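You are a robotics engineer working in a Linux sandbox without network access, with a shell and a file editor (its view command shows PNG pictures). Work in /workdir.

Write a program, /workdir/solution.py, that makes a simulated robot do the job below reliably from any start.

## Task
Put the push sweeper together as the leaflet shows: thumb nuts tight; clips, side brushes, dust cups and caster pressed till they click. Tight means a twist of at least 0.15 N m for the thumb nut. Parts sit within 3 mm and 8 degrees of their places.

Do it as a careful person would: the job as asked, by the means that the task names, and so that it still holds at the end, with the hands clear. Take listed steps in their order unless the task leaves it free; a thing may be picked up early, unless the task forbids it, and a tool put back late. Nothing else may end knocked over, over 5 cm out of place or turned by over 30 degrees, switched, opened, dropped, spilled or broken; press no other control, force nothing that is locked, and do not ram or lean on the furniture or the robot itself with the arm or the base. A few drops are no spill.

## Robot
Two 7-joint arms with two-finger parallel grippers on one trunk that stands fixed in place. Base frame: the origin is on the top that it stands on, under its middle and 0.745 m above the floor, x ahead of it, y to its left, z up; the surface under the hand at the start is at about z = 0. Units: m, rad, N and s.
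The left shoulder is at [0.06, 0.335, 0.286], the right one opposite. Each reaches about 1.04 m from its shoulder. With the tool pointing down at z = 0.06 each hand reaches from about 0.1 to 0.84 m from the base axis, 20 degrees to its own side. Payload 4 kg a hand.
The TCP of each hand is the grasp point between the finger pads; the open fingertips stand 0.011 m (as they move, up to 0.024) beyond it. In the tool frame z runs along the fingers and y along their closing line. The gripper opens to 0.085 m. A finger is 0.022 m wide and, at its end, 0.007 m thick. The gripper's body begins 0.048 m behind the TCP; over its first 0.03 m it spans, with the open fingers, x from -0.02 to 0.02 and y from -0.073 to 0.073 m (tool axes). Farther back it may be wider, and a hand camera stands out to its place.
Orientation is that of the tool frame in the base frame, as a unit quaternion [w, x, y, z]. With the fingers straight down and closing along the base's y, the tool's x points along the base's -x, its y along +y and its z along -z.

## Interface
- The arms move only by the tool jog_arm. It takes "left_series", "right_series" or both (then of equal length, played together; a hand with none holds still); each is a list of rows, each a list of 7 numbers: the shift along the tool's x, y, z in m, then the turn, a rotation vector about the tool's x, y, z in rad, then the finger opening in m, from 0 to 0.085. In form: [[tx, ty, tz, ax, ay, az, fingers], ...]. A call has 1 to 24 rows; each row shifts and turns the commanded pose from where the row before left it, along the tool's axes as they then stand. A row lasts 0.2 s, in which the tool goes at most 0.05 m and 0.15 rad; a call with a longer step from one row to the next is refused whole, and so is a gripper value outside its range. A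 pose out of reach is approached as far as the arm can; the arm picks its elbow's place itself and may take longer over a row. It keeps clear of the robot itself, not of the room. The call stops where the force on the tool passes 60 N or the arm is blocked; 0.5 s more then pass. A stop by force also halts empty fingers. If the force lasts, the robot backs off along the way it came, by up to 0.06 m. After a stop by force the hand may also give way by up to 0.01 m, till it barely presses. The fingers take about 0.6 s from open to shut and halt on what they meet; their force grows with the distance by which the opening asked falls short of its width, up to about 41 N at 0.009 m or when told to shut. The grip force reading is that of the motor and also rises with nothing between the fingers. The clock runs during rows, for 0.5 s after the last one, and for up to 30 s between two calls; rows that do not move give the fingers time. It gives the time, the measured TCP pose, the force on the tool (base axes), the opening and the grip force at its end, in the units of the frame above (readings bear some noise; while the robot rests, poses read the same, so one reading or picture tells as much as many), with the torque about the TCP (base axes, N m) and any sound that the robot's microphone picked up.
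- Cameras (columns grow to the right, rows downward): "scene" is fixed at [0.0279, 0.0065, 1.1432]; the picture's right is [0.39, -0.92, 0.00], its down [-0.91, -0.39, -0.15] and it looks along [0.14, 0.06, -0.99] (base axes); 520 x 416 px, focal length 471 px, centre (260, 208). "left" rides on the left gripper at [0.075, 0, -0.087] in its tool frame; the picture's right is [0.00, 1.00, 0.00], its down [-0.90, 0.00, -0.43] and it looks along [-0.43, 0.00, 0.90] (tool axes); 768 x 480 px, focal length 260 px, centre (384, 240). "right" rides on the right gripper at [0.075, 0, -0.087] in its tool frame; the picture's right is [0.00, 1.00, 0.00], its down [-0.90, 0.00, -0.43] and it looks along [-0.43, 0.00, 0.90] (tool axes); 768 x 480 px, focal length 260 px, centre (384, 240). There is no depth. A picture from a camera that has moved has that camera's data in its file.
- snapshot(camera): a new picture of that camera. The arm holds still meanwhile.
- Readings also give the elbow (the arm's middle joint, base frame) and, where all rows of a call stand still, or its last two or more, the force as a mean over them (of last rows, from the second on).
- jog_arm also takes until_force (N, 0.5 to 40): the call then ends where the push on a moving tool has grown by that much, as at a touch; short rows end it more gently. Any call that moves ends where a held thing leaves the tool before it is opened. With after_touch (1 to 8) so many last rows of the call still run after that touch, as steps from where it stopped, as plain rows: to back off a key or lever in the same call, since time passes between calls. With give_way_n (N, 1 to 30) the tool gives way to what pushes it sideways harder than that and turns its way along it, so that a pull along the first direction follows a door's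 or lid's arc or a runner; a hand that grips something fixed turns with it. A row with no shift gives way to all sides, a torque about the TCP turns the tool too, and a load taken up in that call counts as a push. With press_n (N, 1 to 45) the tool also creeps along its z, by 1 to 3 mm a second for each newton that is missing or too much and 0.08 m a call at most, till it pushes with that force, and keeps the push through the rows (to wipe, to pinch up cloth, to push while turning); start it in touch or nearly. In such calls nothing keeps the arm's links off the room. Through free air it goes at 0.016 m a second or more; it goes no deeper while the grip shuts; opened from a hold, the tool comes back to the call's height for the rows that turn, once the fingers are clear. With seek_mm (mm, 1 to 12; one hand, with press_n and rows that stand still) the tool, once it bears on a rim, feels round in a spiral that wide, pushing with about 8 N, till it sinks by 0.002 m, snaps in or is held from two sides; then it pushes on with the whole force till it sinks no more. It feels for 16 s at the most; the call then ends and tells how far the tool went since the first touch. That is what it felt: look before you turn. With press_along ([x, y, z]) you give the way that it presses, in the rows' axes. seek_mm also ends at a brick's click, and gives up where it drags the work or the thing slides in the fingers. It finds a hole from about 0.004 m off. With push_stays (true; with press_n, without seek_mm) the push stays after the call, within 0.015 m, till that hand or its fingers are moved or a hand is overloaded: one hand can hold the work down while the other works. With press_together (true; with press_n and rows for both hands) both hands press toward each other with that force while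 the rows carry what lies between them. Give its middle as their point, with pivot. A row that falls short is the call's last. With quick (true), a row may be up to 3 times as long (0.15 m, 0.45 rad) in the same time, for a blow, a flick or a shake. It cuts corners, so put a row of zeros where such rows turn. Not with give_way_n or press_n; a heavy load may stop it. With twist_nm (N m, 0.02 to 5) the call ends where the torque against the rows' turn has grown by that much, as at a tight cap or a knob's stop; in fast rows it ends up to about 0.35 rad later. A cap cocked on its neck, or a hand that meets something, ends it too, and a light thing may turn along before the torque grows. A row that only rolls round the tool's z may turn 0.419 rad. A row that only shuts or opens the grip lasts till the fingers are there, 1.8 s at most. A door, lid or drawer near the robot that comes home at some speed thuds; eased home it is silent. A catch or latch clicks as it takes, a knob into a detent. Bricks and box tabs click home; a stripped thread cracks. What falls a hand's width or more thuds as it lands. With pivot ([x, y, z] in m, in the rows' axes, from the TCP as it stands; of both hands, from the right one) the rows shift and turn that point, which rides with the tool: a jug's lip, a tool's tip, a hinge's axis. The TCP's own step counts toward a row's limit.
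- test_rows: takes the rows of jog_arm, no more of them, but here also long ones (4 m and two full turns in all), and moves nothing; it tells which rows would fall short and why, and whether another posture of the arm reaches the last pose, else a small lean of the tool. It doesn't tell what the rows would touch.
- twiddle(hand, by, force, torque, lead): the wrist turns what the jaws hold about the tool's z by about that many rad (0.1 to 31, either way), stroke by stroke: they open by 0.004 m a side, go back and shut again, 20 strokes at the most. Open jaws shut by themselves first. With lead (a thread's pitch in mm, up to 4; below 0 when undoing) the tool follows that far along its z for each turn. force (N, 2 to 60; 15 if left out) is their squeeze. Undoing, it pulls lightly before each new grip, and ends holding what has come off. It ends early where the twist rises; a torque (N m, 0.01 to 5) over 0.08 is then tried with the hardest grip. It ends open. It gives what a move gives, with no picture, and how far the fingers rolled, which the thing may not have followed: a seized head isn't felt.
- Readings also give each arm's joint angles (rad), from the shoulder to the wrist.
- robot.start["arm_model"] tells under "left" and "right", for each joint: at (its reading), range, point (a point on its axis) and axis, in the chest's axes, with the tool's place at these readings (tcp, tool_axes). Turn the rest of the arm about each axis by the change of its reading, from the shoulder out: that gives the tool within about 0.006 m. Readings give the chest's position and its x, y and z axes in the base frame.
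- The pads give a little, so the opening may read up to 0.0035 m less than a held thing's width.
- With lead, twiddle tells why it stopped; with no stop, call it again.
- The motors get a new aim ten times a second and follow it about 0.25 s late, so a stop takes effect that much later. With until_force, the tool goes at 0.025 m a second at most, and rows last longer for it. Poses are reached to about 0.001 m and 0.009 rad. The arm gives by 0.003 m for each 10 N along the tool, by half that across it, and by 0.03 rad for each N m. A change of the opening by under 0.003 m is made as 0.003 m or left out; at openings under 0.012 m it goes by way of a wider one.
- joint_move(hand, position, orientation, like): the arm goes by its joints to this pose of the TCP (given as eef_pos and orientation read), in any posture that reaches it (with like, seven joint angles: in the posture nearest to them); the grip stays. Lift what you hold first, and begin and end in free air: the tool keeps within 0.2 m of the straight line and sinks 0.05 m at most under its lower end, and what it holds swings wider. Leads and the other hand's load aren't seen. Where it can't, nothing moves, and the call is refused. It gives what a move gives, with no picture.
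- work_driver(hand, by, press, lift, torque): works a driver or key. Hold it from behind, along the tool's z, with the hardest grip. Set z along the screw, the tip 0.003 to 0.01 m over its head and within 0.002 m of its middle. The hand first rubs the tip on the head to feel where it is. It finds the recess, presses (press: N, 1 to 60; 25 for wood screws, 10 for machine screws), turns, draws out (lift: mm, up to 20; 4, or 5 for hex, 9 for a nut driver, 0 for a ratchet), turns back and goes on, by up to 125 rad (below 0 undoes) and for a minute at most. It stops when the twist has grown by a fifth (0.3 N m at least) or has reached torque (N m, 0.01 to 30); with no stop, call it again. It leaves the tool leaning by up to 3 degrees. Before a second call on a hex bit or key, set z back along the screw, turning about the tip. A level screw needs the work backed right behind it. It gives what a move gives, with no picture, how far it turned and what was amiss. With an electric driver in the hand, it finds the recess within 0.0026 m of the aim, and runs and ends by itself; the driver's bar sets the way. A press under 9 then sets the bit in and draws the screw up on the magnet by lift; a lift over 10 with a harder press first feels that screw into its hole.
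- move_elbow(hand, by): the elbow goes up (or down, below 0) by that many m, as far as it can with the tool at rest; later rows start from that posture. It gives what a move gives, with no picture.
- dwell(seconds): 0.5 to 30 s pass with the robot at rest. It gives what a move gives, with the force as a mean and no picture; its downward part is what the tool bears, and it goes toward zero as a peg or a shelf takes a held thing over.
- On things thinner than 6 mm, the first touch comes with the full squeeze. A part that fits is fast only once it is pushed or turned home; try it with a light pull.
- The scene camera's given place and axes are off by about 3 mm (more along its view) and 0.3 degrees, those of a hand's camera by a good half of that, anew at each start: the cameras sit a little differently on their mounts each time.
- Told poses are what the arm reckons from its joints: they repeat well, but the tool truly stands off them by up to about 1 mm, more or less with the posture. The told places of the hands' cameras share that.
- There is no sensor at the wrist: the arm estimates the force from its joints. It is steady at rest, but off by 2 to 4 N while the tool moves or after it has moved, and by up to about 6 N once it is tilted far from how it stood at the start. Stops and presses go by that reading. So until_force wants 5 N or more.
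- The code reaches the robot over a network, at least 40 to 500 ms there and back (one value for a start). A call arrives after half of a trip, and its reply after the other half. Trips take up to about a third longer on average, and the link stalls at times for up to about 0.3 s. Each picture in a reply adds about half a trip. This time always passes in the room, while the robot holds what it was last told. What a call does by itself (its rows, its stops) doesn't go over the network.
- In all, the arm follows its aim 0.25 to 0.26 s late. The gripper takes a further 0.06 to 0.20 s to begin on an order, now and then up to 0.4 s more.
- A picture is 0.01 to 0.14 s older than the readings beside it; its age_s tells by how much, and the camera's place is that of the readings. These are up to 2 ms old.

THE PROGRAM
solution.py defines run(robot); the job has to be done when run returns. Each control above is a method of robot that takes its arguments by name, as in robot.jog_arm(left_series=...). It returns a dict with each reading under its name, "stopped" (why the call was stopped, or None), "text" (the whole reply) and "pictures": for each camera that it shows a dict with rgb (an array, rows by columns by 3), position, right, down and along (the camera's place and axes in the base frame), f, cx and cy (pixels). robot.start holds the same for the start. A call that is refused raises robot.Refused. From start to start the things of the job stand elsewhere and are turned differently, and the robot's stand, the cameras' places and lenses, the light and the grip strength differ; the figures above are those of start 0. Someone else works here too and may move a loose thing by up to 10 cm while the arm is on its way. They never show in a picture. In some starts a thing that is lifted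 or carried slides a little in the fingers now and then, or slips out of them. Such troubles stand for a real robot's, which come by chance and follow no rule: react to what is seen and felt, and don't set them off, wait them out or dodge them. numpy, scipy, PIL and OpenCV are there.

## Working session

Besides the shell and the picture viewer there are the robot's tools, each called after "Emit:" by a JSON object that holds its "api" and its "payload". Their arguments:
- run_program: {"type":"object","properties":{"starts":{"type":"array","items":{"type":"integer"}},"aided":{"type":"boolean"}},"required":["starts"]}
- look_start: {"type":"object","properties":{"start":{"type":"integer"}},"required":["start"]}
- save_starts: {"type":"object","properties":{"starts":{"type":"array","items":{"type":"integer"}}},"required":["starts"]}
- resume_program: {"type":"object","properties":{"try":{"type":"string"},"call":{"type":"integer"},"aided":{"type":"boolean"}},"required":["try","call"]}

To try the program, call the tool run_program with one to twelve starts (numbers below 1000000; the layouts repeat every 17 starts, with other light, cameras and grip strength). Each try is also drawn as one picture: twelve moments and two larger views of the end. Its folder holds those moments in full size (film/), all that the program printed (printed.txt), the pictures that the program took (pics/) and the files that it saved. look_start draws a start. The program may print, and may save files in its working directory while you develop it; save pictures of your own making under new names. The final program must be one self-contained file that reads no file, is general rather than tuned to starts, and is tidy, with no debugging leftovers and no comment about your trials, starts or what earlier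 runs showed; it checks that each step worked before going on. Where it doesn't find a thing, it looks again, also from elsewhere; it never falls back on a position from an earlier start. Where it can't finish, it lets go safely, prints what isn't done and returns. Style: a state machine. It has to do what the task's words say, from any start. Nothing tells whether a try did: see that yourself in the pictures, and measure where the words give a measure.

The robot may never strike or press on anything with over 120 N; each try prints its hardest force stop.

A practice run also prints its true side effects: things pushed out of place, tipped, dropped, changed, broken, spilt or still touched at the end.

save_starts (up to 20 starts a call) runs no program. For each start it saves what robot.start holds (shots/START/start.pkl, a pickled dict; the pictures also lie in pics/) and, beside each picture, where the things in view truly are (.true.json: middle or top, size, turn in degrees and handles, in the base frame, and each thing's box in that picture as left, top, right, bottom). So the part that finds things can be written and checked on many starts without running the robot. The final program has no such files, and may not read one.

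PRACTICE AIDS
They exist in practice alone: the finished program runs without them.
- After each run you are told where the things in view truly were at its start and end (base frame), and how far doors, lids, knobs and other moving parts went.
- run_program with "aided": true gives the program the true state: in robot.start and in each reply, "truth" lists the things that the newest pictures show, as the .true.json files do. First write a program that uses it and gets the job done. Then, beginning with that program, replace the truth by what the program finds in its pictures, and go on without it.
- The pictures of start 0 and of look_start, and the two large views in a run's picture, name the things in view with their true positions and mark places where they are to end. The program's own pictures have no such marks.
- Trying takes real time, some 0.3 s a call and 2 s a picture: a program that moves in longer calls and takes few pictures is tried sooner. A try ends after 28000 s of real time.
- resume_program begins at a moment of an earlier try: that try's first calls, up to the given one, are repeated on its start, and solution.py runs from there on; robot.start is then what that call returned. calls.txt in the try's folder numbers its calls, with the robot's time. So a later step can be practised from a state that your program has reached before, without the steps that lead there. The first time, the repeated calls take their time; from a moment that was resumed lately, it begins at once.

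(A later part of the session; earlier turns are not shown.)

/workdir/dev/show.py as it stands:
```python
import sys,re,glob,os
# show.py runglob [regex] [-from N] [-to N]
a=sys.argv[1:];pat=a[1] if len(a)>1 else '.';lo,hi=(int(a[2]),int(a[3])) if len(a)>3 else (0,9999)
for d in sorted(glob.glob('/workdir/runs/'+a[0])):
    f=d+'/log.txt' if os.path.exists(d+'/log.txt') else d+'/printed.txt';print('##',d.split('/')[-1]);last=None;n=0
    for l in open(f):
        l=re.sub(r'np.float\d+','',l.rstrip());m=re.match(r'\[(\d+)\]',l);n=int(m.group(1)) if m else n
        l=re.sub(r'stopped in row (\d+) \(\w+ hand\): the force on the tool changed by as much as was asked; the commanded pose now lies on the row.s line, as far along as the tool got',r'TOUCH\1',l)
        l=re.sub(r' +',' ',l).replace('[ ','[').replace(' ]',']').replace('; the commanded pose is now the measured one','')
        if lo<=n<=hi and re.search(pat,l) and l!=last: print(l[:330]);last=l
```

View /workdir/v/a.png

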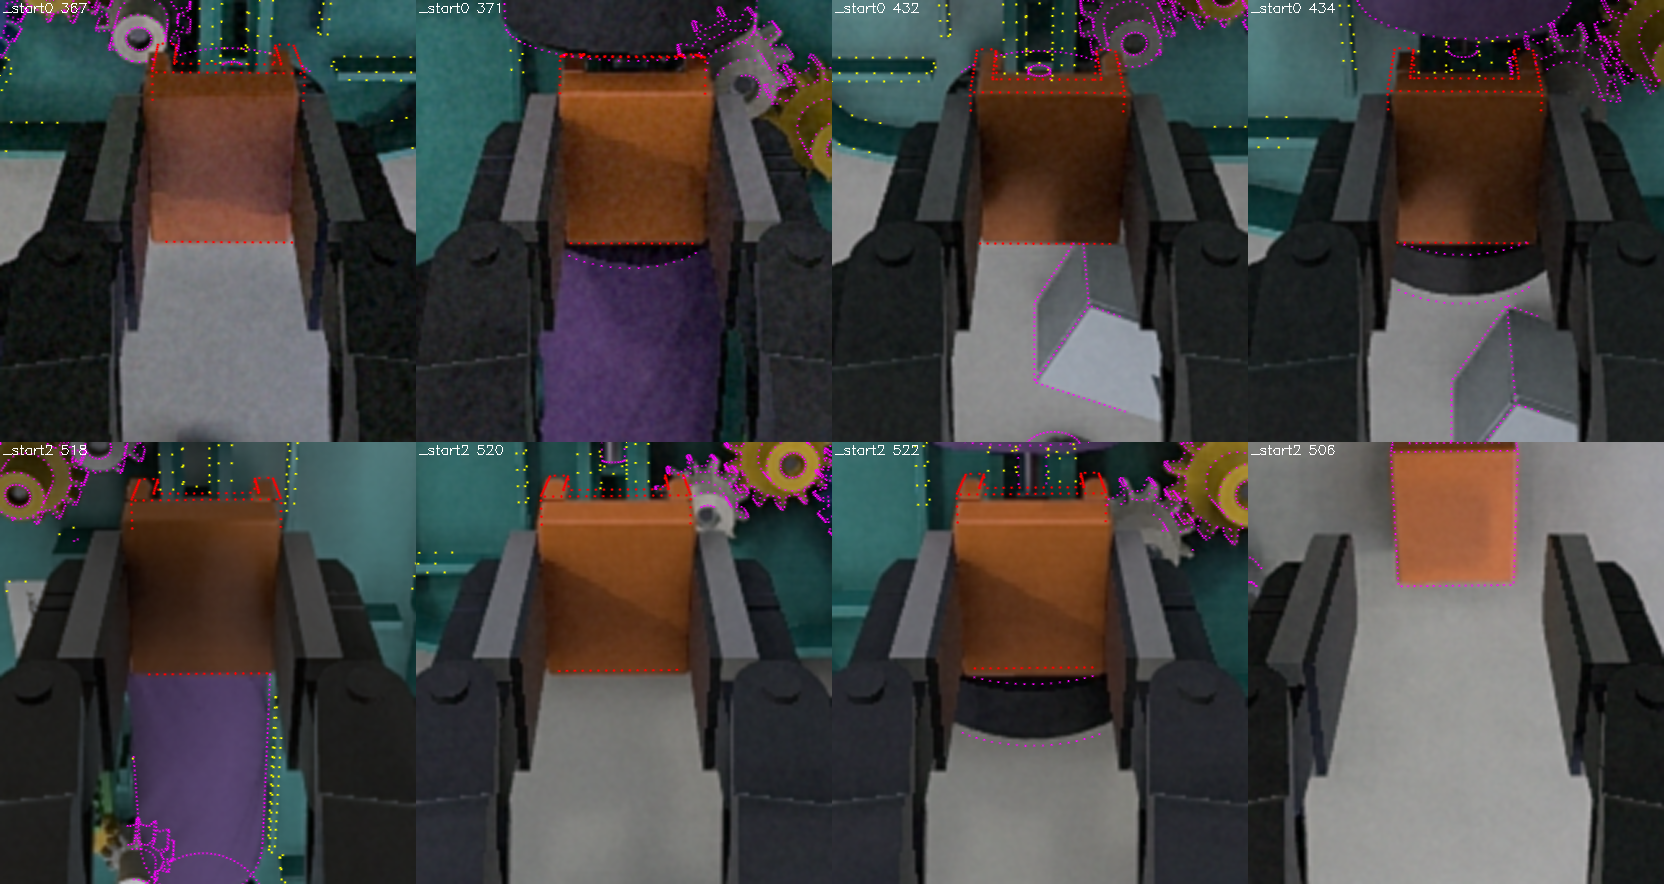

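```bash
cd /workdir && for s in 0 1 2 4; do echo "# $s"; python dev/show.py "014_start$s" 'PLAN|load|insert|placed' | awk '/PLAN clip/{exit} {print}' | sed 's/\[[0-9]*\] load/L/; s/PLAN \(.*\) \(left\|right\).*/\n\1:/' | sed 's/\[[0-9]*\] insert \([0-9]*\) gap \([-0-9.]*\).*/I\1g\2/; s/\[[0-9]*\] placed [a-z ]* \([0-9]\) \([0-9.]*\).*/P\2/; s/L \([0-9.]*\) \([0-9.]*\) \[\(.*\) .* \(.*\)\] \([0-9.]*\) .*/(\1>\2 \3,\4,\5°)/' | tr '\n' ' ' | sed 's/ \[[0-9]*\]  /\n/g' | cut -c1-230; echo; done
```

```text
# 0
## 014_start0
small gear: (0.84>0.84 -0.,0.1,0.3°) (0.75>0.79 -0.,0.9,0.1°) I0g0.7 P0.82
small gear:
small gear: (0.8>0.8 -0.,-0.,0.6°) (0.8>0.8 -0.,-0.2,0.4°) I0g1.2 P0.8
middle gear: (0.41>0.6 -0.,-2.,0.5°) (0.68>0.71 -0.,1.,0.7°) I0g1.6 P0.88
middle gear: (0.78>0.78 0.,0.3,0.2°) (0.76>0.76 -0.,0.1,0.1°) I0g1.4 P0.85
large gear: (0.63>0.63 -0.,-0.4,1.4°) (0.59>0.6 -0.,0.4,1.4°) I0g1.0 P0.74
large gear: (0.64>0.7 -0.,-0.4,1.6°) (0.62>0.66 -0.,0.3,1.8°) I0g1.8 P0.77
comb: (0.73>0.73 0.,-0.,0.4°) (0.69>0.7 0.,0.4,0.5°) I0g1.8 P0.83
roller: (0.47>0.48 -0.2,0.1,1.4°) (0.47>0.47 -0.1,0.1,2.2°) I0g1.1 P0.73
wheel: (0.56>0.56 -0.,0.3,0.3°) (0.55>0.62 0.,0.9,4.4°) I0g1.4 P0.73
wheel: (0.56>0.57 -0.,0.4,0.6°) (0.51>0.48 0.6,0.,0.4°) I0g0.9 P0.64 

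# 1
## 014_start1
small gear: (0.74>0.72 -0.,-0.7,0.5°) (0.52>0.7 -0.,-1.7,1.1°) I0g0.3 P0.81
small gear:
small gear: (0.68>0.67 0.,0.5,1.9°)
small gear:
small gear:
small gear:
small gear:
small gear:
small gear: (0.74>0.76 -0.,0.4,1.2°) (0.7>0.7 -0.,0.5,0.4°) I0g2.4 P0.79
middle gear: (0.76>0.75 -0.,0.,0.4°) (0.76>0.76 -0.,-0.1,0.5°) I0g0.7 P0.85
middle gear: (0.47>0.56 0.,0.9,0.1°) (0.41>0.55 1.2,-0.,1.8°) I0g1.2 P0.8
large gear: (0.56>0.57 -0.,-0.9,3.4°) (0.52>0.49 0.5,0.,1.7°) I0g0.8 P0.71
large gear: (0.36>0.5 -0.,0.9,5.3°) (0.44>0.56 -0.,-2.,1.7°) (0.46>0.54 0.,-1.,2.8°) I0g18.0 (0.52>0.58 -0.,-1.,2.6°) I1g2.6 P0.61
comb: (0.69>0.69 0.1,0.2,0.6°) (0.63>0.7 0.1,0.3,0.6°) I0g1.3 P0.8
roller: (0.42>0.65 -0.,1.,1.8°) (0.37>0.59 -0.1,0.6,1.7°) I0g2.6 P0.54 P0.51
roller: (0.46>0.61 -0.,0.2,2.3°)
roller: (0.44>0.47 -0.1,-0.5,1.8°) (0.39>0.43 -0.1,0.8,0.4°) I0g1.1 P0.69
wheel: (0.56>0.69 -0.9,0.,2.1°) (0.54>0.61 -0.7,0.,1.2°) I0g1.7 P0.75
wheel:
wheel: (0.34>0.38 0.8,0.,2.5°) (0.35>0.41 1.,0.,2.5°) I0g1.0 P0.57 

# 2
## 014_start2
small gear: (0.7>0.7 0.,-0.7,0.1°) (0.68>0.68 -0.,0.,0.3°) I0g0.7 P0.84
small gear: (0.69>0.72 -0.,-0.9,0.4°) (0.64>0.63 -0.,-0.7,0.6°) I0g1.9 P0.81
middle gear: (0.66>0.69 -0.,-0.9,0.8°) (0.62>0.62 -0.,-0.2,1.5°) I0g1.1 P0.76
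middle gear: (0.77>0.78 -0.,-0.3,0.7°) (0.75>0.76 -0.,0.4,1.4°) I0g1.4 P0.85
large gear: (0.44>0.46 0.,0.2,1.8°) (0.35>0.41 -0.,-0.3,2.1°) I0g1.0 P0.79
large gear: (0.43>0.45 -0.,0.2,0.6°) (0.5>0.5 -0.,-0.1,0.3°) I0g15.8 (0.45>0.43 0.,0.2,0.1°) I1g2.2 P0.78
comb: (0.57>0.77 -0.,0.7,0.7°)
comb: (0.51>0.59 0.,0.8,0.7°) (0.44>0.42 1.2,-0.,0.8°) I0g16.0 (0.47>0.52 -0.,0.5,0.8°) I1g15.8 (0.33>0.34 0.,0.5,0.3°) I2g15.8 (0.39>0.46 2.1,-0.,1.0°) I3g16.1 (0.39>0.54 -0.,-1.5,0.5°) I4g13.3 (0.52>0.53 0.,0.4,0.2°) I5g13.3 (0.
comb: (0.64>0.64 -0.,-0.1,0.6°) (0.64>0.65 -0.1,-0.1,0.6°) I0g1.2 P0.83
roller: (0.51>0.54 0.1,-0.6,1.4°) (0.53>0.55 0.,-0.1,1.0°) I0g0.9 P0.74
wheel: (0.52>0.55 -0.,-0.1,1.9°) (0.53>0.66 -0.,0.8,2.1°) I0g1.9 P0.72
wheel: (0.51>0.49 -0.,-0.3,2.2°) (0.59>0.59 -0.,0.,2.1°) I0g1.2 P0.65 

# 4
## 014_start4
small gear:
small gear: (0.55>0.66 1.,0.,0.2°) (0.79>0.75 0.7,0.,0.4°) I0g1.2 P0.83
small gear: (0.3>0.73 1.2,0.,0.2°) (0.75>0.75 -0.,0.5,0.7°) I0g0.5 P0.82
middle gear: (0.44>0.7 1.4,0.,0.8°) (0.79>0.75 -0.,-0.7,0.3°) I0g1.1 P0.89
middle gear: (0.56>0.63 0.,0.7,0.5°) (0.56>0.6 0.,0.7,1.3°) I0g1.5 P0.75
large gear: (0.54>0.55 0.,0.3,0.4°) (0.53>0.52 -0.,-0.1,0.4°) I0g1.1 P0.68
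large gear: (0.53>0.59 0.,-1.1,0.7°)
large gear: (0.39>0.45 0.,-1.8,2.8°) (0.52>0.51 -0.,-0.1,0.7°) (0.54>0.54 -0.,-1.4,3.3°)
large gear: (0.55>0.56 -0.,-0.3,1.0°) (0.6>0.61 -0.,0.3,1.0°) I0g0.6 P0.75
comb: (0.33>0.56 0.,-1.5,1.3°) (0.67>0.68 -0.1,0.,0.1°) I0g13.1 (0.67>0.66 -0.1,-0.,0.1°) I1g13.3 (0.66>0.65 -0.1,-0.4,0.2°) I2g13.5 (0.67>0.68 -0.,0.1,0.2°) I3g-0.1 P0.82
roller: (0.48>0.45 -0.1,-1.9,0.4°) (0.43>0.4 -1.4,0.,6.1°) I0g1.7 P0.65
wheel:
wheel:
wheel: (0.38>0.41 0.7,0.,2.4°) (0.41>0.36 2.4,0.,0.6°) I0g1.8 P0.49
wheel: (0.42>0.74 0.,0.8,2.0°)
wheel: (0.62>0.61 0.,-0.2,1.0°) (0.67>0.7 0.,-0.5,3.9°) I0g1.1 P0.65 
```

```bash
cd /workdir && python dev/show.py '014_start4' 'PLAN|!!|located|missed |seen|close|shell|placed|notice' 165 360 | grep -v 'width' | cut -c1-190
```

```text
## 014_start4
[168] placed middle gear 1 0.75 [-0.07 -0.12 0.62] [-0.7 0.7 6.2]
[168] PLAN large gear right 4.06 [0.061 -0.087 0.011] [0.16 0.418 0.019] w 14.0 lean 30 30
[173] notice ['large g0.69']
[173] seen 0.69 True [1.99 0.57 -0.] [0. 0. 0.8]
[175] close 0.67 [-0.21 0.07 0.19] [-0. -0. -0.]
[190] shell 0.74 [0.02 0.49 0.44] [0.2 0. -0.1]
[192] shell 0.69 [-0.12 0.59 -0.16] [-0. 0.2 -0.]
[201] placed large gear 1 0.68 [-0.01 0.41 0.12] [1.1 0.6 0.2]
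[201] !! CHOOSE: no grasp on the large gear can be reached
[209] located large gear 0.64 [0.046 -0.464 0.019] up [-0.002 -0. 1.]
[209] !! CHOOSE: no grasp on the large gear can be reached
[214] notice ['clip0.97', 'comb0.83', 'caster0.86^', 'caster0.49^']
[216] notice ['clip0.98', 'side br0.95', 'comb0.88', 'cover0.92', 'dust cu0.83', 'thumb n0.79']
[221] missed dust cup [-0.083 -0.533 0.043] 0.05
[221] notice ['large g0.74', 'cover0.42', 'cover0.42', 'thumb n0.41^']
[228] located large gear 0.71 [0.046 -0.464 0.019] up [-0. 0.002 1.]
[228] !! CHOOSE: no grasp on the large gear can be reached
[231] notice ['clip0.89', 'side br0.81', 'roller0.80', 'side br0.75', 'clip0.75', 'dust cu0.88^', 'wheel0.72', 'wheel0.60', 'cover0.41']
[233] missed cover [-0.041 -0.544 0.013] 0.0
[233] notice ['large g0.67']
[241] located large gear 0.59 [0.046 -0.464 0.018] up [-0.002 -0.001 1.]
[241] !! CHOOSE: no grasp on the large gear can be reached
[246] notice ['clip0.80', 'thumb n0.50^', 'caster0.43^']
[249] notice ['clip0.94', 'comb0.88', 'caster0.80^', 'caster0.50^', 'caster0.43']
[256] missed thumb nut [-0.074 -0.087 0.012] 0.01
[256] notice ['side br0.65', 'comb0.52', 'cover0.74', 'caster0.72^', 'thumb n0.60', 'dust cu0.45^']
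[265] located large gear 0.41 [0.334 -0.131 0.031] up [-0.026 0.033 0.999] askew
[265] PLAN large gear right 1.78 staged [0.334 -0.131 0.031] w 14.0 lean 2 0
[267] missed caster [0.537 -0.185 0.013] 0.0
[267] notice []
[267] seen 0 True [0. 0. 0.] [0. 0. 0.]
[269] close 0.65 [0.54 0.84 -0.08] [0. -0.6 1.]
[281] missed wheel [0.45 -0.394 0.033] 1
[281] notice ['roller0.47', 'cover0.81', 'thumb n0.41']
[290] notice ['side br0.70', 'large g0.64', 'roller0.47', 'cover0.80']
[297] located large gear 0.62 [0.361 -0.249 0.019] up [0.006 -0.007 1.]
[297] PLAN large gear right 0.6 [0.061 0.087 0.011] [0.361 -0.249 0.019] w 14.0 lean 1 0
[299] notice ['large g0.61', 'roller0.53', 'cover0.83']
[299] seen 0.61 True [0. 0. 0.] [0. 0. 0.]
[301] close 0.67 [-0.37 -0.36 0.09] [0. -0. 0.3]
[313] shell 0.69 [1.34 2.47 -0.17] [-0.1 -0.1 0.1]
[315] shell 0.0 [0. 0. 0.] [0. 0. 0.]
[315] !! ALIGN: the shell doesn't show where it should be
[318] missed thumb nut [0.333 -0.472 0.008] 1
[318] notice ['side br0.82', 'cover0.88']
[327] notice ['side br0.79', 'large g0.65', 'roller0.62', 'cover0.41']
[333] located large gear 0.66 [0.36 -0.25 0.019] up [-0.003 -0.003 1.]
[333] PLAN large gear left 0.72 [0.061 0.087 0.011] [0.36 -0.25 0.019] w 14.0 lean 0 0
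[338] missed cover [0.465 -0.116 0.003] 0.0
[338] notice ['large g0.78', 'large g0.78', 'roller0.56', 'cover0.97']
[338] seen 0.78 True [0. 0. 0.] [0. 0. 0.]
[340] close 0.72 [-1.08 -0.04 0.1] [-0. -0. 0.3]
[352] shell 0.85 [0.29 0.5 0.16] [-0. -0. 0.]
[354] shell 0.86 [0.02 -0.05 0.03] [-0. -0. 0.]
```

View /workdir/runs/014_start4/film.png

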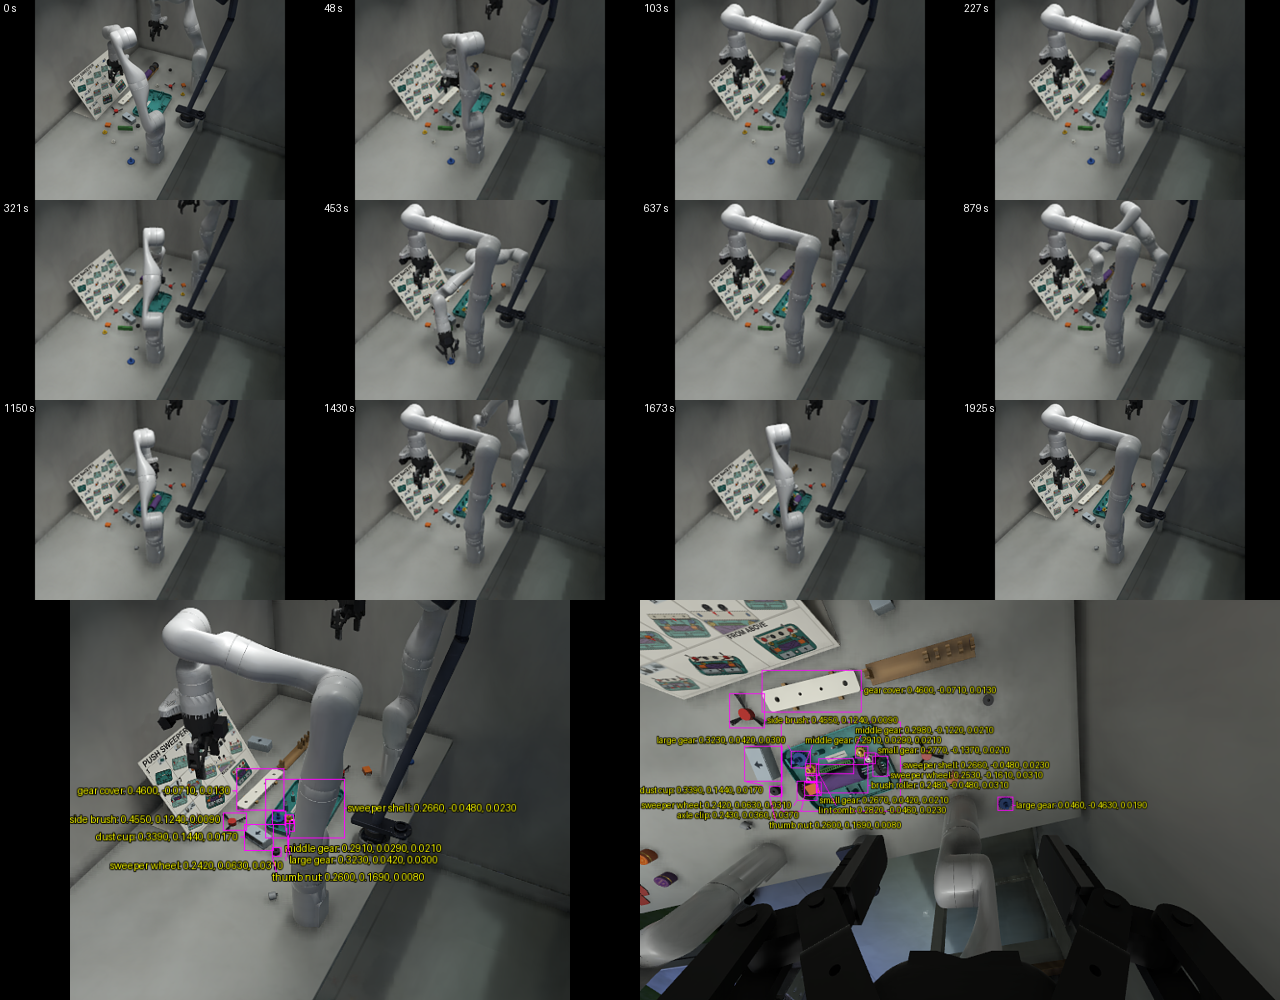

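```bash
cd /workdir && python dev/show.py '014_start1' 'PLAN|!!|located|missed |seen|close|shell|blocked' 75 200 | grep -v 'width' | cut -c1-150; python dev/show.py '014_start1' '.' 340 366 | cut -c1-150;  python dev/show.py '014_start2' 'insert|shell|close|width|PLAN' 225 275 | cut -c1-150; python dev/show.py '014_start4' 'insert|shell|close|width|PLAN comb' 364 420 | cut -c1-150
```

```text
## 014_start1
[75] located small gear 0.59 [0.115 -0.455 0.011] up [-0.006 -0.004 1.]
[75] PLAN small gear right 3.08 staged [0.115 -0.455 0.011] w 14.0 lean 30 30
[77] missed caster [0.287 -0.431 0.011] 0.02
[77] missed caster [-0.058 -0.422 0.011] 0.27
[77] missed dust cup [0.031 -0.401 0.043] 0.09
[77] seen 0.69 True [0. 0. 0.] [0. 0. 0.]
[79] close 0.73 [-0.45 -1.26 -0.25] [0. 0. -1.]
[100] PLAN small gear right 0.98 [0.006 -0.09 0.011] [0.138 -0.11 0.01] w 14.0 lean 10 10
[102] missed small gear [0.138 -0.11 0.01] 0.66
[102] missed thumb nut [0.156 -0.228 0.012] 0.11
[102] seen 0 False [0. 0. 0.] [0. 0. 0.]
[104] PLAN small gear right 0.97 [0.006 -0.09 0.011] [0.139 -0.112 0.01] w 14.0 lean 10 10
[106] missed small gear [0.139 -0.112 0.01] 0.43
[106] seen 0 False [0. 0. 0.] [0. 0. 0.]
[108] missed caster [0.138 0.197 0.011] 0.1
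[108] missed dust cup [-0.082 -0.098 0.043] 0.1
[115] located small gear 0.64 [0.138 -0.111 0.01] up [0.003 -0.001 1.]
[115] PLAN small gear right 0.99 [0.006 -0.09 0.011] [0.138 -0.111 0.01] w 14.0 lean 10 10
[118] missed small gear [0.138 -0.111 0.01] 0.0
[118] seen 0 False [0. 0. 0.] [0. 0. 0.]
[127] located small gear 0.69 [0.138 -0.11 0.011] up [-0.002 0.002 1.]
[127] PLAN small gear right 0.97 [0.006 -0.09 0.011] [0.138 -0.11 0.011] w 14.0 lean 10 10
[129] missed small gear [0.138 -0.11 0.011] 0.0
[129] seen 0 False [0. 0. 0.] [0. 0. 0.]
[131] PLAN small gear right 0.97 [0.006 -0.09 0.011] [0.138 -0.11 0.01] w 14.0 lean 10 10
[133] missed dust cup [-0.084 -0.144 0.017] 0.07
[133] seen 0 False [0. 0. 0.] [0. 0. 0.]
[140] located small gear 0.55 [0.138 -0.111 0.009] up [0.002 0.003 1.]
[140] PLAN small gear right 0.99 [0.006 -0.09 0.011] [0.138 -0.111 0.009] w 14.0 lean 10 10
[142] missed thumb nut [0.092 -0.053 0.008] 1
[142] seen 0.8 True [0. 0. 0.] [0. 0. 0.]
[144] close 0.75 [-0.57 0.47 0.07] [0. 0. 0.1]
[156] shell 0.84 [2.18 -1.7 0.19] [-0. 0. -0.]
[158] shell 0.82 [-0.1 -0.19 -0.03] [0. 0. -0.]
[167] PLAN middle gear right 0.59 [0.028 0.076 0.011] [0.563 -0.578 0.01] w 14.0 lean 0 0
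[169] missed clip [0.464 -0.503 0.013] 0.0
[169] seen 0.82 True [-1.19 1.58 0.] [0. 0. 0.2]
[171] close 0.78 [-0.09 -0.23 0.02] [-0. -0. -0.6]
[184] shell 0.75 [-1.98 0.65 -0.6] [0.1 -0. -0.]
[186] shell 0.76 [0. -0.07 0.15] [-0. 0.1 -0.]
[195] PLAN middle gear left 0.84 [0.028 -0.076 0.011] [0.303 0.392 0.01] w 14.0 lean 10 10
[199] seen 0.76 True [0.43 0.67 -0.] [0. 0. 0.4]
## 014_start1
[342] width 42.4 missed [0.61 -0.44 0.32] [-0. 0.1 0.2] [0. 0.2 0.2]
[343] ALIGN 758.5
[347] load 0.42 0.65 [-0. 0.1 1.] 1.8 42.4
[347] shell 0.83 [-1.87 -2.92 -1.53] [0. 0.2 0.1]
[349] load 0.37 0.59 [-0.1 -0.3 0.6] 1.7 42.4
[349] shell 0.8 [-0.22 -0.1 0.26] [-0.1 -0. -0.]
[349] INSERT 768.6
[353] insert 0 gap 2.6 [0.3 -0.3] [-0.2 2.5 4.7]
[353] RELEASE 773.4
[356] CHECK 779.6
[357] placed roller 1 0.54 [-1.09 0.11 3.05] [-0.2 0.2 0.9]
[363] placed roller 3 0.51 [-0.9 0.03 4.45] [2.2 -0.1 0.5]
[363] !! CHECK: the roller doesn't sit in its place
[363] RECOVER 796.8
[365] missed caster [0.146 -0.247 0.011] 0.03
[365] notice ['dust cu0.86']
[365] CHOOSE 798.7
[365] SEARCH 798.7
## 014_start2
[230] width 10.4 missed [0.3 -0.59 -0.09] [0. 0.2 0.1] [-1.5 -2.5 4.1]
[242] PLAN comb left 0.28 [0.016 0. 0.004] [0.341 0.39 0.019] w 10.0 lean 0 0
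[246] close 0.79 [-0.08 -0.12 0.19] [-0. -0. -0.]
[255] width 10.4 missed [-0.44 0.35 -0.48] [0.1 0.3 0.3] [-1.5 -0.3 2.4]
[258] shell 0.92 [0.16 -2.96 -0.11] [-0.1 -0.1 0.]
[260] shell 0.85 [0.12 -0.04 0.13] [-0. 0. -0.]
[263] insert 0 gap 16.0 [0.4 -0.] [1.1 -2.1 2.]
[265] shell 0.85 [0.1 -0.01 0.07] [-0. -0. 0.1]
[269] insert 1 gap 15.8 [0.2 -0.] [0.9 -1.2 2.2]
[271] shell 0.85 [-0.07 -0.05 -0.26] [-0. -0. -0.]
[275] insert 2 gap 15.8 [1.1 0.8] [0.3 -2.4 2.]
## 014_start4
[367] close 0.81 [0.12 0.05 0.07] [-0. -0. -0.1]
[376] width 10.4 missed [-0.25 0.11 -0.36] [-0.1 -0.1 0.] [-0.2 1.3 0.3]
[379] shell 0.8 [-0.83 -0.09 -2.06] [-0.2 1.2 -0.4]
[381] shell 0.8 [0.01 0.02 -0.11] [-0.1 0. 0.1]
[385] insert 0 gap 13.1 [0.2 0.2] [0.6 0.9 3.4]
[387] shell 0.81 [0.07 0.1 0.08] [0. 0. -0.1]
[391] insert 1 gap 13.3 [0.4 -1.1] [-0.7 0.5 2.6]
[393] shell 0.8 [-0.21 0.36 -0.04] [-0. -0. -0.]
[397] insert 2 gap 13.5 [1.3 -0.3] [-1.2 1.3 3.4]
[399] shell 0.8 [-0.03 -0.21 -0.01] [-0. 0. 0.]
[405] insert 3 gap -0.1 [-0.2 0.9] [0.3 0.7 0.2]
[416] close 0.59 [0.25 0.04 0.23] [0. -0. -0.]
```

```bash
cd /workdir && wc -l src/* && ls dev runs | head -80
```

```text
    90 src/a_head.py
   163 src/b_solids.py
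    94 src/c_shapes.py
   123 src/d_robot.py
   316 src/e_views.py
   190 src/f_kinds.py
   282 src/g_finder.py
   336 src/h_motion.py
   196 src/i_plan.py
   226 src/j_scout.py
   436 src/k_job.py
  2452 total
dev:
build.py
cal.pkl
dims.py
e1.py
e2.py
e3.py
e4.py
explib.py
fitdims.py
grip.py
k.py
lib.py
log.py
m1.py
m2.py
m3.py
m4.py
mont.py
mosaic.py
old_a_head.py
old_b_solids.py
ov.py
shell.pkl
show.py
t1.py
t10.py
t11.py
t12.py
t13.py
t14.py
t15.py
t16.py
t17.py
t18.py
t19.py
t2.py
t20.py
t21.py
t22.py
t23.py
t24.py
t25.py
t3.py
t4.py
t5.py
t6.py
t7.py
t8.py
t9.py
tri.py
z.py

runs:
002_start3
003_start0
004_start0
006_start34
007_start2
008_start17
008_start18
008_start20
008_start21
008_start22
008_start23
009_start0
010_start15
010_start2
010_start6
011_start0
012_start0
012_start1
012_start2
012_start3
012_start4
013_start1
013_start2
013_start4
013_start5
013_start7
```

```bash
cd /workdir && cat src/a_head.py src/b_solids.py src/c_shapes.py
```

```text
"""Assembles the push sweeper, step by step as its leaflet shows."""
import itertools
import math
import re
from dataclasses import dataclass, field, replace
from enum import Enum, auto
from functools import lru_cache, partial

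import cv2
import numpy as np
from scipy.sparse.csgraph import dijkstra
from scipy.spatial import ConvexHull
from scipy.spatial.transform import Rotation

MM = 0.001
DEG = math.pi / 180
EX, EY, EZ = np.eye(3)
DOWN = np.diag([-1.0, 1.0, -1.0])


# ---------------------------------------------------------------- rigid motions

def turn(vector):
    """The rotation matrix of a rotation vector."""
    return cv2.Rodrigues(np.asarray(vector, float))[0]


def turn_of(matrix):
    """The rotation vector of a rotation matrix or of a frame."""
    return Rotation.from_matrix(matrix[:3, :3]).as_rotvec()


def pose(place=(0, 0, 0), axes=np.eye(3)):
    result = np.eye(4)
    result[:3, :3], result[:3, 3] = axes, place
    return result


def spun(vector):
    return pose(axes=turn(vector))


def flat_pose(x, y, yaw, z=0.0):
    return pose((x, y, z), turn(EZ * yaw))


def inverse(frame):
    return pose(-frame[:3, :3].T @ frame[:3, 3], frame[:3, :3].T)


def apply(frame, points):
    return np.asarray(points, float) @ frame[:3, :3].T + frame[:3, 3]


def shifted(frame, by):
    return pose(frame[:3, 3] + by, frame[:3, :3])


def nudged(frame, step, about):
    """The frame shifted by step[:3] and turned by step[3:] about a point."""
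    spin = turn(step[3:])
    return pose(about + spin @ (frame[:3, 3] - about) + step[:3], spin @ frame[:3, :3])


def yaw_of(frame):
    return math.atan2(frame[1, 0], frame[0, 0])


def wrap(angle, period=math.tau):
    return (angle + period / 2) % period - period / 2


def norm(vector):
    return np.sqrt(np.einsum("...i,...i", vector, vector))


def unit(vector):
    return vector / (norm(vector)[..., None] + 1e-12)


def angle_between(a, b):
    return math.acos(np.clip(unit(a) @ unit(b), -1, 1))


def aligning(a, b):
    """The least rotation that takes the direction a to the direction b."""
    axis = np.cross(a, b)
    if norm(axis) < 1e-9:
        axis = np.cross(a, EX if abs(unit(a)[0]) < 0.9 else EY)
    return turn(unit(axis) * angle_between(a, b))


# ---------------------------------------------------------------- shapes (given in mm)

class Solid:
    """A convex body between two outlines that have the same number of corners."""

    def __init__(self, foot, top):
        self.corners = np.vstack([foot, top]) * MM
        self.sides = len(foot)
        foot, top = self.corners[:self.sides], self.corners[self.sides:]
        along = np.roll(foot, -1, 0) - foot
        cap = unit(np.cross(along[0], along[1]))
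        normals = np.vstack([unit(np.cross(along, top - foot)), cap, cap])
        anchors = np.vstack([foot, foot[0], top[0]])
        outward = np.sign(np.sum(normals * (anchors - self.corners.mean(0)), 1))
        self.normals = normals * outward[:, None]
        self.offsets = np.sum(self.normals * anchors, 1)

    def turned(self, vector):
        corners = self.corners @ turn(vector).T / MM
        return Solid(corners[:self.sides], corners[self.sides:])

    def edges(self):
        """Rows of: corner, corner, normal on one side, normal on the other side."""
        n, c, f = self.sides, self.corners, self.normals
        for i in range(n):
            j = (i + 1) % n
            yield c[i], c[j], f[i], f[n]
            yield c[n + i], c[n + j], f[i], f[n + 1]
            yield c[i], c[n + i], f[i], f[(i - 1) % n]


def prism(outline, low, high, axis=2, top=None):
    """An outline drawn out along an axis."""
    def lifted(shape, level):
        return np.insert(np.asarray(shape, float), axis, level, 1)
    return Solid(lifted(outline, low), lifted(outline if top is None else top, high))


def rectangle(x0, x1, y0, y1):
    return [(x0, y0), (x1, y0), (x1, y1), (x0, y1)]


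def circle(radius, x=0.0, y=0.0, sides=24):
    angles = (np.arange(sides) + 0.5) * math.tau / sides
    return np.c_[x + radius * np.cos(angles), y + radius * np.sin(angles)]


def rounded(half_x, half_y, radius, steps):
    """A rectangle whose corners are rounded in so many steps."""
    points = []
    for k, (sx, sy) in enumerate([(1, 1), (-1, 1), (-1, -1), (1, -1)]):
        for angle in (k + np.linspace(0, 1, steps + 1)) * math.pi / 2:
            points.append((sx * (half_x - radius) + radius * math.cos(angle),
                           sy * (half_y - radius) + radius * math.sin(angle)))
    return np.array(points)


def box(x0, x1, y0, y1, z0, z1):
    return prism(rectangle(x0, x1, y0, y1), z0, z1)


def rod(radius, low, high, x=0.0, y=0.0, axis=2, top=None, sides=24):
    return prism(circle(radius, x, y, sides), low, high, axis,
                 None if top is None else circle(top, x, y, sides))


def mark(outline, level, axis=2, facing=1):
    """The edges of a hole or of a print on a flat face."""
    corners = np.insert(np.asarray(outline, float), axis, level, 1) * MM
    normal = np.eye(3)[axis] * facing
    return [(a, b, normal, normal) for a, b in zip(corners, np.roll(corners, -1, 0))]


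class Shape:
    """Solids and marks; with a spacing, points are strung along the edges that a picture may show."""

    def __init__(self, solids, marks=(), spacing=None):
        self.solids = solids
        self.corners = np.vstack([s.corners for s in solids])
        self.low, self.high = self.corners.min(0), self.corners.max(0)
        self.centre = (self.low + self.high) / 2
        self.radius = norm(self.corners - self.centre).max()
        self.normals = np.vstack([s.normals for s in solids]).astype(np.float32)
        self.offsets = np.concatenate([s.offsets for s in solids]).astype(np.float32)
        self.first_face = np.cumsum([0] + [len(s.offsets) for s in solids[:-1]])
        if spacing:
            self.string_points(marks, spacing * MM)

    def string_points(self, marks, spacing):
        lines = np.array([e for s in self.solids for e in s.edges()] + [e for m in marks for e in m])
        counts = np.maximum(1, np.round(norm(lines[:, 1] - lines[:, 0]) / spacing)).astype(int)
        share = np.concatenate([(np.arange(n) + 0.5) / n for n in counts])[:, None]
        a, b, one, other = np.moveaxis(np.repeat(lines, counts, 0), 1, 0)
        points = a + (b - a) * share
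        facing = np.sum(one * other, 1)
        beyond = [self.distance(points + 0.15 * MM * way) < 0
                  for way in (one - other, other - one, one + other)]
        is_mark = facing > 0.9999
        keep = is_mark | np.where(facing > 0.9, ~beyond[2], np.sum(beyond, 0) % 2 == 0)
        self.points, self.tangents = points[keep], unit(b - a)[keep]
        self.lengths = (norm(b - a) / np.repeat(counts, counts))[keep]
        self.one, self.other = one[keep], other[keep]
        self.sharp = (is_mark | (facing < 0.9))[keep]

    def distance(self, points, within=0.03):
        """At least how far the points are from the shape; below zero inside it."""
        result = np.maximum(self.low - points, points - self.high).max(1)
        near = np.flatnonzero(result < within)
        if len(near):
            beyond = points[near].astype(np.float32) @ self.normals.T - self.offsets
            result[near] = np.maximum(result[near], np.maximum.reduceat(beyond, self.first_face, 1).min(1))
        return result

    def hides(self, eye, points, grow=-0.05 * MM):
        """Which of the points lie behind the shape, seen from the eye (all in its own frame)."""
        rays = points - eye
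        lengths = norm(rays)
        nearest = np.clip(rays @ (self.centre - eye) / lengths ** 2, 0, 1)
        near = np.flatnonzero(norm(eye + rays * nearest[:, None] - self.centre) < self.radius + 2 * abs(grow))
        gap = (self.offsets + grow - self.normals @ eye).astype(np.float32)
        result = np.zeros(len(points), bool)
        for chunk in np.array_split(near, 1 + len(near) * len(gap) // 500000) if len(near) else ():
            rate = rays[chunk].astype(np.float32) @ self.normals.T
            rate[np.abs(rate) < 1e-9] = 1e-9
            meet = gap / rate
            enters = np.maximum.reduceat(np.where(rate < 0, meet, 0), self.first_face, 1)
            leaves = np.minimum.reduceat(np.where(rate > 0, meet, 2), self.first_face, 1)
            result[chunk] = ((enters < leaves) & (enters < 1 - 0.3 * MM / lengths[chunk, None])).any(1)
        return result

    def in_sight(self, eye):
        """The numbers of the edge points that the eye (in the shape's frame) can see."""
        to_eye = eye - self.points
        one, other = np.sum(to_eye * self.one, 1) > 0, np.sum(to_eye * self.other, 1) > 0
        chosen = np.flatnonzero((one != other) | (self.sharp & one))
        return chosen[~self.hides(eye, self.points[chosen])]


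@dataclass(eq=False)
class Thing:
    """A shape somewhere in the room."""
    shape: Shape
    frame: np.ndarray

    @property
    def centre(self):
        return apply(self.frame, self.shape.centre)

    @property
    def corners(self):
        return apply(self.frame, self.shape.corners)

    def at(self, frame):
        return replace(self, frame=frame)

    def distance(self, points, within=0.03):
        return self.shape.distance(apply(inverse(self.frame), points), within)

    def hides(self, eye, points, grow):
        back = inverse(self.frame)
        return self.shape.hides(apply(back, eye), apply(back, points), grow)


# ---------------------------------------------------------------- the sweeper's parts
# The shell's frame lies on the table under its middle, with x toward the gears.

def shell_shape():
    outer, inner = rounded(95, 137, 30, 3), rounded(92.3, 134.3, 27.3, 3)
    solids = [prism(inner, 0, 4.2), rod(8, 4.2, 30, -69), rod(4, 30, 39, -69)]
    solids += [prism([outer[i - 1], outer[i], inner[i], inner[i - 1]], 0, 20) for i in range(len(outer))]
    for s in (1, -1):
        for x, y in ((6, 90), (28.4, 76), (61.1, 86.5)):
            solids += [rod(6.2, 4.2, 11, x, s * y), rod(3, 11, 27, x, s * y)]
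        solids += [rod(7, 4.2, 31.5, 61.1, s * 27), rod(3, 31.5, 45.7, 61.1, s * 27),
                   box(49.1, 73.1, s * 110.5, s * 115.5, 4.2, 31.5)]
        for y0, y1 in ((65, 104), (120.5, 128)):
            solids.append(box(-22.45, -15.55, s * y0, s * y1, 4.2, 28.1))
            for k in (1, -1):
                cheek = [(9, 4.2), (9, 37.2), (5.75, 37.2), (3.45, 34.1), (3.45, 4.2)]
                solids.append(prism([(k * x - 19, z) for x, z in cheek], s * y0, s * y1, 1))
        solids += [box(-22.45, -15.55, s * y, s * (y + 2), 28.1, 34.2) for y in (75, 94)]
        solids += [box(7.1, 24.4, s * 46.55, s * 50.35, 4.2, 20)]
        solids += [box(x, x + 2.8, s * 39.1, s * 46.55, 4.2, 20) for x in (7.1, 21.6)]
        solids += [box(-84.8, -51.1, s * y, s * (y + 2.8), 4.2, 14) for y in (17.5, 108.6)]
        solids += [box(x, x + 2.15, s * 20, s * 100, 4.2, top) for x, top in ((-48.15, 9), (-91.8, 12))]
    return Shape(solids, [mark(rectangle(29, 45, -30, 30), 4.4)], 2.5)


def gear_shape(teeth, radius, shaft=None):
    tooth = prism([(radius - 0.5, -1), (radius + 3.8, -0.4), (radius + 3.8, 0.4), (radius - 0.5, 1)], 0, 8)
    solids = [rod(radius, 0, 8), rod(7, 8, 20)] + [tooth.turned(EZ * k * math.tau / teeth) for k in range(teeth)]
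    if shaft:
        return Shape(solids + [rod(5, 20, shaft)], [], 1.5)
    return Shape(solids, [mark(circle(3.35), 20), mark(circle(3.35), 0, facing=-1)], 1.5)


def comb_shape():
    teeth = [box(-2, 2, y - 1.4, y + 1.4, 28, 37) for y in range(-42, 43, 6)]
    return Shape([box(-5, 5, -46, 46, 0, 28)] + teeth, [], 2)


def roller_shape():
    return Shape([rod(21.5, -60.5, 60.5, axis=1), rod(3, -74, -60.5, axis=1), rod(3, 60.5, 74, axis=1)], [], 2)


def wheel_shape():
    return Shape([rod(25.9, -6.6, 6.6, axis=1, sides=32)] + [rod(3, 6.6 * s, 14.2 * s, axis=1) for s in (1, -1)], [], 1.5)


def clip_shape():
    legs = [box(x, x + 3.6, -17, 17, 0, 11.5) for x in (-13.3, 9.7)]
    return Shape([box(-13.3, 13.3, -17, 17, 11.5, 16)] + legs, [], 1.5)


def cover_shape():
    holes = [mark(circle(radius, 0, s * y), level, facing=facing) for s in (1, -1)
             for radius, y in ((3.7, 27), (5.9, 86.5)) for level, facing in ((6, 1), (0, -1))]
    return Shape([prism(rounded(23, 117, 8, 4), 0, 6)], 3 * holes, 2)


def nut_shape():
    return Shape([rod(12.6, 0, 16)], [mark(circle(3.4), 16), mark(circle(3.4), 0, facing=-1)], 1.5)


def brush_shape():
    bristles = prism(rectangle(-2.2, 2.2, 5, 7), 12.9, 45.7, 0, rectangle(-6.1, 6.1, 14.4, 16.4))
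    return Shape([rod(13.9, 0, 15)] + [bristles.turned(EZ * k * math.tau / 3) for k in range(3)],
                 [mark(circle(5.3), 0, facing=-1)], 1.5)


def caster_shape():
    ball = [(8.3 * math.cos(angle), 18 + 8.3 * math.sin(angle)) for angle in (0.25, 0.65, 1.05, 1.55)]
    solids = [rod(radius, low, high, top=top) for (radius, low), (top, high) in zip(ball, ball[1:])]
    return Shape([rod(11, 0, 18.7), rod(11, 18.7, 20.1, top=9.8)] + solids, 2 * [mark(circle(4.5), 0, facing=-1)], 1.5)


def cup_shape():
    arrow = [(-10.8, -3.65), (-1.3, -3.65), (-1.3, -10.7), (10.7, 0), (-1.3, 10.7), (-1.3, 3.65), (-10.8, 3.65)]
    mouth = mark(rectangle(-40.8, 40.8, 7.5, 31.5), 20, 0)
    return Shape([box(-20, 20, -43.4, 43.4, 0, 34)], 2 * [mark(arrow, 34)] + [mouth], 2)


def cradle_shape(length, inner, outer):
    return Shape([box(-23, 23, -length, length, 0, 6)] + [box(-11, 11, s * inner, s * outer, 6, 38) for s in (1, -1)])


SHELL = shell_shape()
SHELL_BULK = Shape([prism(rounded(95, 137, 30, 3), 0, 20), box(-90, 85, -128, 128, 20, 58)])

# The leaflet's frame lies on the table under its lower edge, with x pointing away behind it.
LEAFLET_FACE = spun(-60 * DEG * EY)
LEAFLET = Shape([prism([(0, 0), (152, 265), (158, 265), (193, 0)], -213, 213, 1)])
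LEAFLET_SHEET = Shape([box(6, 304, -210, 210, -1, 0)], [], 6)
LEAFLET_DRAWINGS = ([(218, y) for y in range(-160, 161, 80)] + [(133, y) for y in (-160, 0, 80, 160)]
                    + [(45, 160), (50, 40), (50, -120)])
```

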